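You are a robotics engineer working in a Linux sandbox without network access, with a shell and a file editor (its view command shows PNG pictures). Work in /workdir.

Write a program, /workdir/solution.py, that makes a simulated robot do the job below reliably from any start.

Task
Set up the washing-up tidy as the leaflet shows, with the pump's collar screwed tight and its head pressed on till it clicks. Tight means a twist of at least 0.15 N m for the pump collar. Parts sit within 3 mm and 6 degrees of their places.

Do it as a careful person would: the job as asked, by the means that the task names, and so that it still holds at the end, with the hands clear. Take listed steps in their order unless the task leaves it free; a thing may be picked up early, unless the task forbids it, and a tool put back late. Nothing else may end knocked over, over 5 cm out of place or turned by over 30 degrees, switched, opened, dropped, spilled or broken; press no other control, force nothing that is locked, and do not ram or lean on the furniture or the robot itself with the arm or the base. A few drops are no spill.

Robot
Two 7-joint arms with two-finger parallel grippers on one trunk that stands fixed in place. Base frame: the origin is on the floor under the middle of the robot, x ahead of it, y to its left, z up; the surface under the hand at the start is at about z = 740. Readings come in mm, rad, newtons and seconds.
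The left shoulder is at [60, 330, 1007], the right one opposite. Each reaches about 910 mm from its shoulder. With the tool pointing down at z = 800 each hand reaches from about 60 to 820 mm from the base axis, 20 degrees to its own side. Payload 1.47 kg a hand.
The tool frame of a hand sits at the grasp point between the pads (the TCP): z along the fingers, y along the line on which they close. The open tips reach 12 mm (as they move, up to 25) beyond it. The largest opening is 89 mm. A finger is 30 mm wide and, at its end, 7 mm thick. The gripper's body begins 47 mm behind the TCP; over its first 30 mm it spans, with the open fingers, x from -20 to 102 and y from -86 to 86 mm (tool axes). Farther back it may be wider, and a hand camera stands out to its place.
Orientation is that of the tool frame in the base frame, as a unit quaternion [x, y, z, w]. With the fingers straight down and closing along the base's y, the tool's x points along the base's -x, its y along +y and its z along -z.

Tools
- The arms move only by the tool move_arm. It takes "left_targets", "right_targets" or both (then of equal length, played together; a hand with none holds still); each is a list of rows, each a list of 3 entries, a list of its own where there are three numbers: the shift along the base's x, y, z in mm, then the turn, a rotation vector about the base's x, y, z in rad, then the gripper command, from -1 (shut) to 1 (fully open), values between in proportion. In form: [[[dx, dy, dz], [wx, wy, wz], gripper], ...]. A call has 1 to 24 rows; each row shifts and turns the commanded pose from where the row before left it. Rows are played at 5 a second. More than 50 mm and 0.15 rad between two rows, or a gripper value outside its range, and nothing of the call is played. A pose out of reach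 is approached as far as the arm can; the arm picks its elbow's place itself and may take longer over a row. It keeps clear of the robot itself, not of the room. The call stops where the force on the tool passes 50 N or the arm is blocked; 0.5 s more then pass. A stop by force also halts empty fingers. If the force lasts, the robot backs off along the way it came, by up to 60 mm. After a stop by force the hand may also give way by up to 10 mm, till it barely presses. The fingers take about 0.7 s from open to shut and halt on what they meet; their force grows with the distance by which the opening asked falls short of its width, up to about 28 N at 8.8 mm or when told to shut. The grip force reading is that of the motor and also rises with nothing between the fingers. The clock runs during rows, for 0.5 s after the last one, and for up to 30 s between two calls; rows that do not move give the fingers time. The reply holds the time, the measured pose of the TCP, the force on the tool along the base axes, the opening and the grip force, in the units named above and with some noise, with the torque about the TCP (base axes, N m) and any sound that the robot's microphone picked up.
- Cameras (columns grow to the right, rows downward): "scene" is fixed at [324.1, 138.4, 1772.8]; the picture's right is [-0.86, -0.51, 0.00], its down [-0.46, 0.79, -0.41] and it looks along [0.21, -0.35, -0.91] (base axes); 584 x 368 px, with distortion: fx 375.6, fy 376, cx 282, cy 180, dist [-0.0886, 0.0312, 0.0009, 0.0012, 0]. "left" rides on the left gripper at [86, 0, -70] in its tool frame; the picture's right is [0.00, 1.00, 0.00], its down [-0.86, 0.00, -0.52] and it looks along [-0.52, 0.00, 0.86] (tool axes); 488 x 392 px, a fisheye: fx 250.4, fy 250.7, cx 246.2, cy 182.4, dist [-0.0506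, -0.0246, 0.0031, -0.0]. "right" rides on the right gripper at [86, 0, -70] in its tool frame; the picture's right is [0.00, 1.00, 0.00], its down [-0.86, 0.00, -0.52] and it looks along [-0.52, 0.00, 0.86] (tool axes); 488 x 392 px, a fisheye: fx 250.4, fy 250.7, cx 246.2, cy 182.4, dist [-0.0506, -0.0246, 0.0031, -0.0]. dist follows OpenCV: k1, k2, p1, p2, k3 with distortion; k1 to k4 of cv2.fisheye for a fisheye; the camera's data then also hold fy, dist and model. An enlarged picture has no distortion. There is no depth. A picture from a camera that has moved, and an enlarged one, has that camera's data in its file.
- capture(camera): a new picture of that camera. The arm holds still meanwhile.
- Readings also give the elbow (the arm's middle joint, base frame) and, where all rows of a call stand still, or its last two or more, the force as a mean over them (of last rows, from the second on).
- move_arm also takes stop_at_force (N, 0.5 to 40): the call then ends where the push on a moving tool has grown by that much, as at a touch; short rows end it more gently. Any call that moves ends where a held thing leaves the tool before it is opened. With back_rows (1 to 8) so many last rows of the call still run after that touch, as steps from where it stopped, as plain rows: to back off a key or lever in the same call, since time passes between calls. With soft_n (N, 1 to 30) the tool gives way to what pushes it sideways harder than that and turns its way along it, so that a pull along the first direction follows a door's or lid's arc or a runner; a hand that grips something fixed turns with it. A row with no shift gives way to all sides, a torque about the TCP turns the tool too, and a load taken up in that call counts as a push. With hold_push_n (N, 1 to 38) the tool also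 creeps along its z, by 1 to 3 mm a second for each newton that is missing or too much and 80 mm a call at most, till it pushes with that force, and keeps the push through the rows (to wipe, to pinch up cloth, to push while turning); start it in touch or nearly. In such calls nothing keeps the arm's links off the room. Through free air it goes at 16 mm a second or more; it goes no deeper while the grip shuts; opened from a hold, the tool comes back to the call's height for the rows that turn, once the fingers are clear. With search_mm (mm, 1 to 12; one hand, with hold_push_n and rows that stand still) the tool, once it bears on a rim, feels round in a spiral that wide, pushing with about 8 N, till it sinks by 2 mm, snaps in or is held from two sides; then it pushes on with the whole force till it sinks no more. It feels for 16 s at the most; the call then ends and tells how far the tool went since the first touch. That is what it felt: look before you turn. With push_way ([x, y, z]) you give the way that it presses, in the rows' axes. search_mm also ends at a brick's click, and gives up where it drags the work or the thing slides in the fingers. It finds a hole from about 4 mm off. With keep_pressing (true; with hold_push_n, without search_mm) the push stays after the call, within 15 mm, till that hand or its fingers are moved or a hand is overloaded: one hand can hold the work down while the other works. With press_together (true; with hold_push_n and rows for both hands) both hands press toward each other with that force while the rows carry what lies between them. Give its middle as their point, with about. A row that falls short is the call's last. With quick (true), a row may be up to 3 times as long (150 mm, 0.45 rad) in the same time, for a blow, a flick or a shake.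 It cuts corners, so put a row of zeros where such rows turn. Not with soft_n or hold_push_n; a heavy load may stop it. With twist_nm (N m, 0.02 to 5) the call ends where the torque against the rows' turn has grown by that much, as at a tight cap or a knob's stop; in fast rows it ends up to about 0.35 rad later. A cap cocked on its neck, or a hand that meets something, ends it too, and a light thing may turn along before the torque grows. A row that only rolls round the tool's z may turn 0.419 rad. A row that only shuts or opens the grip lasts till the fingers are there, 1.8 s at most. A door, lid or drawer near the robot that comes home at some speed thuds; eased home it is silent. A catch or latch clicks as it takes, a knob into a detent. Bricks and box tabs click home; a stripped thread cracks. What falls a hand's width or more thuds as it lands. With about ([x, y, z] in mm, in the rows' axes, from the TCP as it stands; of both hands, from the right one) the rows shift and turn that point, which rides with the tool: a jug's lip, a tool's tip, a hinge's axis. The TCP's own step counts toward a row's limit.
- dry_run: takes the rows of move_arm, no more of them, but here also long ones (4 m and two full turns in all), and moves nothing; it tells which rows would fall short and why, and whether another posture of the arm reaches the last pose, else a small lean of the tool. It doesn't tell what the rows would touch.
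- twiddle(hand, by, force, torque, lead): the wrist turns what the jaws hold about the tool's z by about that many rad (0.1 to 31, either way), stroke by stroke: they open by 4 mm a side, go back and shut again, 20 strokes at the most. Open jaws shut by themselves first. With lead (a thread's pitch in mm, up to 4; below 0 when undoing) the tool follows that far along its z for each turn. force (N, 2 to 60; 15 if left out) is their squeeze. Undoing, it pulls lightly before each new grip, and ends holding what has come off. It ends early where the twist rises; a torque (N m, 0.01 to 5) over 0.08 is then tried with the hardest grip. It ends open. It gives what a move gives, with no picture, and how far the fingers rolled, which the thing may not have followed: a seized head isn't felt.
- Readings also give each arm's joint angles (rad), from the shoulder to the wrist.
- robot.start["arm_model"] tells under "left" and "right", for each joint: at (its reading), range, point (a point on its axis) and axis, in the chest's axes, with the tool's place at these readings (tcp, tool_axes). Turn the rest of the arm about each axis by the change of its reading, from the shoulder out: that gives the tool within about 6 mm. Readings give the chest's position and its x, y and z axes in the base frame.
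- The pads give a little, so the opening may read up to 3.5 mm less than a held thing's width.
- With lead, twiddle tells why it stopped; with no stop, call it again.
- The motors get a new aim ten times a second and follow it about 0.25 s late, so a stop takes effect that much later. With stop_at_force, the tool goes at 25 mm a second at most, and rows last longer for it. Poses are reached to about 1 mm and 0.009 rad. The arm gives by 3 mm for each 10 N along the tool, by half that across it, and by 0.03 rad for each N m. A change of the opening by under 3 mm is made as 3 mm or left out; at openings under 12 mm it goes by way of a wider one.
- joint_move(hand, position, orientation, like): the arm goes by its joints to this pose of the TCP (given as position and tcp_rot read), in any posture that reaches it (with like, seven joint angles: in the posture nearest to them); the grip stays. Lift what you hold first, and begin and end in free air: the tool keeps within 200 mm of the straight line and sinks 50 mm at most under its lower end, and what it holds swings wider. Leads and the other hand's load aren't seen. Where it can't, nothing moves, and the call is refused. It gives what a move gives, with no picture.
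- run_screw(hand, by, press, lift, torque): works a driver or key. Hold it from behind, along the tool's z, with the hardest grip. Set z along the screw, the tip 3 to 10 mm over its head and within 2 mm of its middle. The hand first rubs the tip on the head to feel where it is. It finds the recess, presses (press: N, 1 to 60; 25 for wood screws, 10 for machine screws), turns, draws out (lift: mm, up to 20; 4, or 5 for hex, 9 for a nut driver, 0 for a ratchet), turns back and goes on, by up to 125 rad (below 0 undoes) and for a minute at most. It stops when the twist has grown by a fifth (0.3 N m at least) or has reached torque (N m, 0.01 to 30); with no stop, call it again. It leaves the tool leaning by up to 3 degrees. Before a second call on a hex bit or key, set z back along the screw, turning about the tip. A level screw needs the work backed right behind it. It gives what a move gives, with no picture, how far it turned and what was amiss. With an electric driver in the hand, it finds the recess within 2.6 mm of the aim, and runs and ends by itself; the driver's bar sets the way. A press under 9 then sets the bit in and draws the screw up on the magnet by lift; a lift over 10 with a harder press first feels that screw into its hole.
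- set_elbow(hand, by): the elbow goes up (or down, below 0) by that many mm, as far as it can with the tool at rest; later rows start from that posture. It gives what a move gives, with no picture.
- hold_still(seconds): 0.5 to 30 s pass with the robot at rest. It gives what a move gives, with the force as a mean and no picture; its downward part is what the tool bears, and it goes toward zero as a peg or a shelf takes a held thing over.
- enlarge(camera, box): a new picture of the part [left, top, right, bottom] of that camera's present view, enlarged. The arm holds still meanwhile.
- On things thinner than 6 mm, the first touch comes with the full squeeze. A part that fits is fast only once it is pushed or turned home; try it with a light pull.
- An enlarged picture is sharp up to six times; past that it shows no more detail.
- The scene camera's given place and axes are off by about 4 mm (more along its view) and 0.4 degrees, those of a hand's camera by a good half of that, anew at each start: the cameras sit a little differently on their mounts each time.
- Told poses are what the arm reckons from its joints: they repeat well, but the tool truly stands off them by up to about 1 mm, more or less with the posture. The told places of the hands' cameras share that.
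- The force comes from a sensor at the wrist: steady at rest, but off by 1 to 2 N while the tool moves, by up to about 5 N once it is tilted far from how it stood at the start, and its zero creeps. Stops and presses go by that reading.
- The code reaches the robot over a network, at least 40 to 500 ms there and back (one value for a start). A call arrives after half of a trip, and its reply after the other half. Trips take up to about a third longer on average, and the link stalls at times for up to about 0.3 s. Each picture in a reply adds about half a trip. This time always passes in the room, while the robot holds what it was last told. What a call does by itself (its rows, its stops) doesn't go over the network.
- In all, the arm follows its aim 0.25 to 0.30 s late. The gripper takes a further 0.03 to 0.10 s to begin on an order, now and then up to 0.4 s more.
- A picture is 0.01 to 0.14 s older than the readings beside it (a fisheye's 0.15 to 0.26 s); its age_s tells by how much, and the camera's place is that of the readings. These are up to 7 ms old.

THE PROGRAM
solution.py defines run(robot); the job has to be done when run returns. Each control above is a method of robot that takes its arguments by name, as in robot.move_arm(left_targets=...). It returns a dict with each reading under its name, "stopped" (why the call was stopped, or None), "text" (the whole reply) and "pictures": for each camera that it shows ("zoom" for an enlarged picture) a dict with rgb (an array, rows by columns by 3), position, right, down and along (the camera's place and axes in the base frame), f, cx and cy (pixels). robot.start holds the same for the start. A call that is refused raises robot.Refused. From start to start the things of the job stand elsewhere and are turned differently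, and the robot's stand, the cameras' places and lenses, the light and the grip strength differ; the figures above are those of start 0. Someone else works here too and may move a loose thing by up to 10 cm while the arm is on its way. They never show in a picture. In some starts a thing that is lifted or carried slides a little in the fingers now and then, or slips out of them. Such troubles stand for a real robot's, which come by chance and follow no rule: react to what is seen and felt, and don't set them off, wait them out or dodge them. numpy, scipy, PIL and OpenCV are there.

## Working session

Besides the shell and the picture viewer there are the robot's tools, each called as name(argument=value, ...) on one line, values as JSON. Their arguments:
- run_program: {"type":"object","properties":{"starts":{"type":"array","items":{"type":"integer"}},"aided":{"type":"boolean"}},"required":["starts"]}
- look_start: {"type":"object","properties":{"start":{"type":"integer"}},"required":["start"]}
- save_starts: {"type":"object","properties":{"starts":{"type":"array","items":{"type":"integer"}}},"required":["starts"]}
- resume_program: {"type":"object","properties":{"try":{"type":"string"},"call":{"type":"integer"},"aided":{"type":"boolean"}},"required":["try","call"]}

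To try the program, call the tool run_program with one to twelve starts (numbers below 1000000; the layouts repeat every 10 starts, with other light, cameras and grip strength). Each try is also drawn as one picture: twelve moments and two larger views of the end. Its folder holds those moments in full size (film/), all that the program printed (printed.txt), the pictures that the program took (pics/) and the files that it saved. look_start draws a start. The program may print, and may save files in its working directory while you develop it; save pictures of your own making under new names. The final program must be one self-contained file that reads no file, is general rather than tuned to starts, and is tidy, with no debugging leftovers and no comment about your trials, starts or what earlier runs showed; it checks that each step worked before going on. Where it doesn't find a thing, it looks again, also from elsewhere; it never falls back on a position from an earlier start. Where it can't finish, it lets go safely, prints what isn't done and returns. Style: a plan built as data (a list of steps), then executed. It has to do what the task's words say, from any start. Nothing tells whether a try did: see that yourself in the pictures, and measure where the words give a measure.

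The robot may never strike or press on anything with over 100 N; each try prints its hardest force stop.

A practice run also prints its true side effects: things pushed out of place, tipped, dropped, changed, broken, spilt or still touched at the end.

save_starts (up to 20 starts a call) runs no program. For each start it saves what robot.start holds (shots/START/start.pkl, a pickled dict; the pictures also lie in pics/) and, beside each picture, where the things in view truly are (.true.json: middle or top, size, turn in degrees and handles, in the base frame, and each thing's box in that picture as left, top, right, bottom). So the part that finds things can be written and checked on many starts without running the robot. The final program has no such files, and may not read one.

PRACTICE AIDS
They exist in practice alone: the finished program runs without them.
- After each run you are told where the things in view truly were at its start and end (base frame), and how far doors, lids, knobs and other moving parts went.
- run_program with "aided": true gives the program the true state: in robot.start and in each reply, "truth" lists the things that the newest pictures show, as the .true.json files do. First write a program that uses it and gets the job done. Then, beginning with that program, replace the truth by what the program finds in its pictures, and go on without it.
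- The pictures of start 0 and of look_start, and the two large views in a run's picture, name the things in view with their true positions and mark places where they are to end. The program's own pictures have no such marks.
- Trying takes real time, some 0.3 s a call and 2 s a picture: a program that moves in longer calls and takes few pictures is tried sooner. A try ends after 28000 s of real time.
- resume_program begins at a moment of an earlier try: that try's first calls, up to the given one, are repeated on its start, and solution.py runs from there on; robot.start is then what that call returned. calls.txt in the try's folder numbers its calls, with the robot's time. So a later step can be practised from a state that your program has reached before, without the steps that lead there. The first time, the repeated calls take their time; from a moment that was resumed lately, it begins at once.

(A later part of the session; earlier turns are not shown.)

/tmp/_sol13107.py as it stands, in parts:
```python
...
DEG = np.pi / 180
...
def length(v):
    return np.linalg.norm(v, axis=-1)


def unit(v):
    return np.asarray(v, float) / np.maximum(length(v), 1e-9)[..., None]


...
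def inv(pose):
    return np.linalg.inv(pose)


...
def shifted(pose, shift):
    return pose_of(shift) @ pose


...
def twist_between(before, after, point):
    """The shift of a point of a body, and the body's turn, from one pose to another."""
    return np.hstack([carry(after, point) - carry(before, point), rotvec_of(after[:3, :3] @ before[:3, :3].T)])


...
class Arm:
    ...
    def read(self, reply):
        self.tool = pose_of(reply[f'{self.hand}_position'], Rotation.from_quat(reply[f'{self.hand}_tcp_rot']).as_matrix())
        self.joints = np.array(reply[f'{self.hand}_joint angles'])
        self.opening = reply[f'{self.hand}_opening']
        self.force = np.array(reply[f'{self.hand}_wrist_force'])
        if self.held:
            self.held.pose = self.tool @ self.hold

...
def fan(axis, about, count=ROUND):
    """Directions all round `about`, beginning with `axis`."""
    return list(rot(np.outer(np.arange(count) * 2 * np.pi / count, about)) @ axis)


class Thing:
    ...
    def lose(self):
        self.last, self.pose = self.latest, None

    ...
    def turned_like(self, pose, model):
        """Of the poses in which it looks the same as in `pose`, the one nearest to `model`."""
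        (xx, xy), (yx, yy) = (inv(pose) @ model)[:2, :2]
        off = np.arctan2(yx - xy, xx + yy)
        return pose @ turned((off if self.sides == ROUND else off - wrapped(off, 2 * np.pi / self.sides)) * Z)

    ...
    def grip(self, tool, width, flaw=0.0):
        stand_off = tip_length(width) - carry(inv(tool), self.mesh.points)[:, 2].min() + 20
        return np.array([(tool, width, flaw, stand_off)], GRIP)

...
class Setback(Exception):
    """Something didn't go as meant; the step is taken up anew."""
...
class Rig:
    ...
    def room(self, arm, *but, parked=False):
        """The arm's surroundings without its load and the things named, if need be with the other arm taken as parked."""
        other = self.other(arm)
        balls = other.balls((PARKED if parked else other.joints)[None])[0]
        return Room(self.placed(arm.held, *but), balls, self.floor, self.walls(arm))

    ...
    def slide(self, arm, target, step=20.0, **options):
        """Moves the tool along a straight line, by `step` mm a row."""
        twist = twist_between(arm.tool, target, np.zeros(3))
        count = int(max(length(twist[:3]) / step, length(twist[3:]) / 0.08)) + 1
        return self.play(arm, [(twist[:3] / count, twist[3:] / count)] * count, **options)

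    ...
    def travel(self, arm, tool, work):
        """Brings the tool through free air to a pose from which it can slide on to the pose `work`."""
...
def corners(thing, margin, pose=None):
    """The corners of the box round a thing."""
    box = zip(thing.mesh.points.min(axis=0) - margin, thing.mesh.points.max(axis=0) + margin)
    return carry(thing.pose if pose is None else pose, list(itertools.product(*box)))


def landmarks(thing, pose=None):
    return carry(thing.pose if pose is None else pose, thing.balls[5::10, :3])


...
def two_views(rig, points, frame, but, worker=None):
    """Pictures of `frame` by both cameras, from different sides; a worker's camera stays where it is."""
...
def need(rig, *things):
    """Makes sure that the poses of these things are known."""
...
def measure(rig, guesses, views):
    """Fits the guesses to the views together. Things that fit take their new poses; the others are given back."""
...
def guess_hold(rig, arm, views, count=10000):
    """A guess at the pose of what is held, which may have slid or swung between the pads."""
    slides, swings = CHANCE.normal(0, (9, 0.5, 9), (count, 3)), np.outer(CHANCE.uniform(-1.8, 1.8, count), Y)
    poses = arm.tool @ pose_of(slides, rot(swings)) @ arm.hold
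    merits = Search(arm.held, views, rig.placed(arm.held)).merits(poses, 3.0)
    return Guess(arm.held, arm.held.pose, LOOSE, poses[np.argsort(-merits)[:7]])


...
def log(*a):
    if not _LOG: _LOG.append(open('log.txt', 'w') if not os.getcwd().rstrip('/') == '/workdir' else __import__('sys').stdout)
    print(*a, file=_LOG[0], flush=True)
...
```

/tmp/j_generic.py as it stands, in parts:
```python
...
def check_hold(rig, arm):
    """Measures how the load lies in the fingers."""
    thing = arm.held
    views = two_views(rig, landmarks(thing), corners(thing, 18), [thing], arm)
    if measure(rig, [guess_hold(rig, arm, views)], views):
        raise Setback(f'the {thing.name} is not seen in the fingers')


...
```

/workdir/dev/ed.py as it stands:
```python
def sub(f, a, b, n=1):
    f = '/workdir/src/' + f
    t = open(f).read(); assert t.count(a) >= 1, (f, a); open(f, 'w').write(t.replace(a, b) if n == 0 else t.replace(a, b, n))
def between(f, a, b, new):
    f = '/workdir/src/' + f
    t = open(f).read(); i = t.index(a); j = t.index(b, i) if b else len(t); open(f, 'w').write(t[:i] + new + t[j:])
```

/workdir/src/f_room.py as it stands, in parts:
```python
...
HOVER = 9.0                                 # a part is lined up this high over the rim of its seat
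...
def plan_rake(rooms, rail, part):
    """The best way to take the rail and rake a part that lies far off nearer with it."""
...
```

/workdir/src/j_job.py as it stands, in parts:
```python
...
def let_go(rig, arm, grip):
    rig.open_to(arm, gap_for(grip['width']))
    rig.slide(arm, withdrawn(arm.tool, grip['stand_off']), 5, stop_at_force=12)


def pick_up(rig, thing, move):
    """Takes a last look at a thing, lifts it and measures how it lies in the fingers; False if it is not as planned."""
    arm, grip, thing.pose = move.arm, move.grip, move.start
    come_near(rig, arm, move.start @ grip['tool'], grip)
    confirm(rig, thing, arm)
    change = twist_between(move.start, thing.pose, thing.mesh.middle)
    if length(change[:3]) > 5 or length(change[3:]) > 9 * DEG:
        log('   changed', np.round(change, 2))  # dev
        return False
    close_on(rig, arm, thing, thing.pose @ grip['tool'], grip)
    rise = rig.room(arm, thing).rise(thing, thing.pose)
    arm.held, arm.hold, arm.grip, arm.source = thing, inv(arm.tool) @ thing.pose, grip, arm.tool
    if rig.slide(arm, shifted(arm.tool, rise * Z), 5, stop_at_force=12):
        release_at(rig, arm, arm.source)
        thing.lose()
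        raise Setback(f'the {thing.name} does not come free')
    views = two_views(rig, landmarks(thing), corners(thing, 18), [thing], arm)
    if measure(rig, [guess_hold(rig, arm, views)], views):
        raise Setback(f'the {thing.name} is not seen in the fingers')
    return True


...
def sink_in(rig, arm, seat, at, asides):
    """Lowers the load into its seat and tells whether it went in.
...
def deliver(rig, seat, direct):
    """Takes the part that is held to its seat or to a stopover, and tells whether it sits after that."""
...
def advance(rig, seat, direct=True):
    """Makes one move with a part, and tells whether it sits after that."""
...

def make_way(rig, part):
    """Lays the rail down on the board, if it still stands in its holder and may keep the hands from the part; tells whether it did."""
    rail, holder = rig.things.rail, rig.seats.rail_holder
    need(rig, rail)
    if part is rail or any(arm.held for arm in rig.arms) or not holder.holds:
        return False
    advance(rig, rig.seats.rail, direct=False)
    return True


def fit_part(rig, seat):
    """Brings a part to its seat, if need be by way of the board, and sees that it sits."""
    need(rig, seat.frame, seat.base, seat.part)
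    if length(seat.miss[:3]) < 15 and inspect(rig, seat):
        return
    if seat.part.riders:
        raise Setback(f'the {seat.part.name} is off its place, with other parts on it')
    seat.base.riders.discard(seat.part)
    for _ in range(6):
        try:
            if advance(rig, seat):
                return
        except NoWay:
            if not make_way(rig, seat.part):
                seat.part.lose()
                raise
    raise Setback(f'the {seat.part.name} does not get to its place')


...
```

```bash
cd /workdir; export OMP_NUM_THREADS=1 OPENBLAS_NUM_THREADS=1; cat > /tmp/e.py <<'EOF'
exec(open('dev/ed.py').read())
f='j_job.py'
sub(f, '''def pick_up(rig, thing, move):''', '''def check_hold(rig, arm):
    """Measures how the load lies in the fingers."""
    thing = arm.held
    views = two_views(rig, landmarks(thing), corners(thing, 18), [thing], arm)
    if measure(rig, [guess_hold(rig, arm, views)], views):
        raise Setback(f'the {thing.name} is not seen in the fingers')


def pick_up(rig, thing, move):''')
sub(f, '''    views = two_views(rig, landmarks(thing), corners(thing, 18), [thing], arm)
    if measure(rig, [guess_hold(rig, arm, views)], views):
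        raise Setback(f'the {thing.name} is not seen in the fingers')
    return True
''', '''    check_hold(rig, arm)
    return True
''')
between(f, "def make_way(", "def fit_part(", '''def poise(rig, arm, pose, height):
    """Holds the load that high over a pose; gives the tool's pose that brings it there, or None if the load has swung."""
    at = pose @ inv(arm.hold)
    rig.travel(arm, shifted(at, (height + 15) * Z), at)
    check_hold(rig, arm)
    at = pose @ inv(arm.hold)
    if length(twist_between(arm.tool, at, np.zeros(3))[3:]) > 15 * DEG:
        return None
    rig.slide(arm, shifted(at, height * Z), 5, stop_at_force=6)
    return at


def rake_in(rig, part, move):
    """With the rail in hand, draws a part nearer; then puts the rail back, or lays it down if it has swung."""
    arm, holder, pull = move.arm, rig.seats.rail_holder, (move.end[1] - move.end[0])[:3, 3]
    at = poise(rig, arm, move.end[0], 30)
    if at is not None:
        rig.slide(arm, at, 4, stop_at_force=4)
        rig.slide(arm, shifted(arm.tool, pull), 4, stop_at_force=6)
        part.pose = shifted(part.pose, 0.85 * (arm.tool - at)[:3, 3] * (1, 1, 0))
        rig.slide(arm, shifted(arm.tool, 45 * Z - 10 * unit(pull)), 5, stop_at_force=6)
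        at = poise(rig, arm, move.start, holder.depth + HOVER)
    if at is not None and sink_in(rig, arm, holder, at, fan(1.4 * X, Z, 6)):
        let_go(rig, arm, move.grip)
    else:
        deliver(rig, rig.seats.rail, direct=False)
    part.lose()


def make_way(rig, part):
    """Sees to a part that no hand gets at, while the rail is still in its holder; tells whether there was anything to try.

    A part that lies far off is raked in with the rail. Otherwise the rail, which may be in the way, is laid on the board.
    """
    rail = rig.things.rail
    need(rig, rail)
    if part is rail or any(arm.held for arm in rig.arms) or not rig.seats.rail_holder.holds:
        return False
    move = plan_rake({arm: rig.room(arm, rail, part, parked=True) for arm in rig.arms}, rail, part)
    if move.kind: log('  rake', move.arm.hand, round(move.cost, 1), move.grip['tool'][:3].T.round(2).tolist(), (move.end[1] - move.end[0])[:3, 3])  # dev
    if move.kind is None:
        advance(rig, rig.seats.rail, direct=False)
    elif pick_up(rig, rail, move):
        move.start = rail.turned_like(arm_source_pose, move.start)
        rake_in(rig, part, move)
    return True


''')
EOF
echo
```

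```text
(no output)
```

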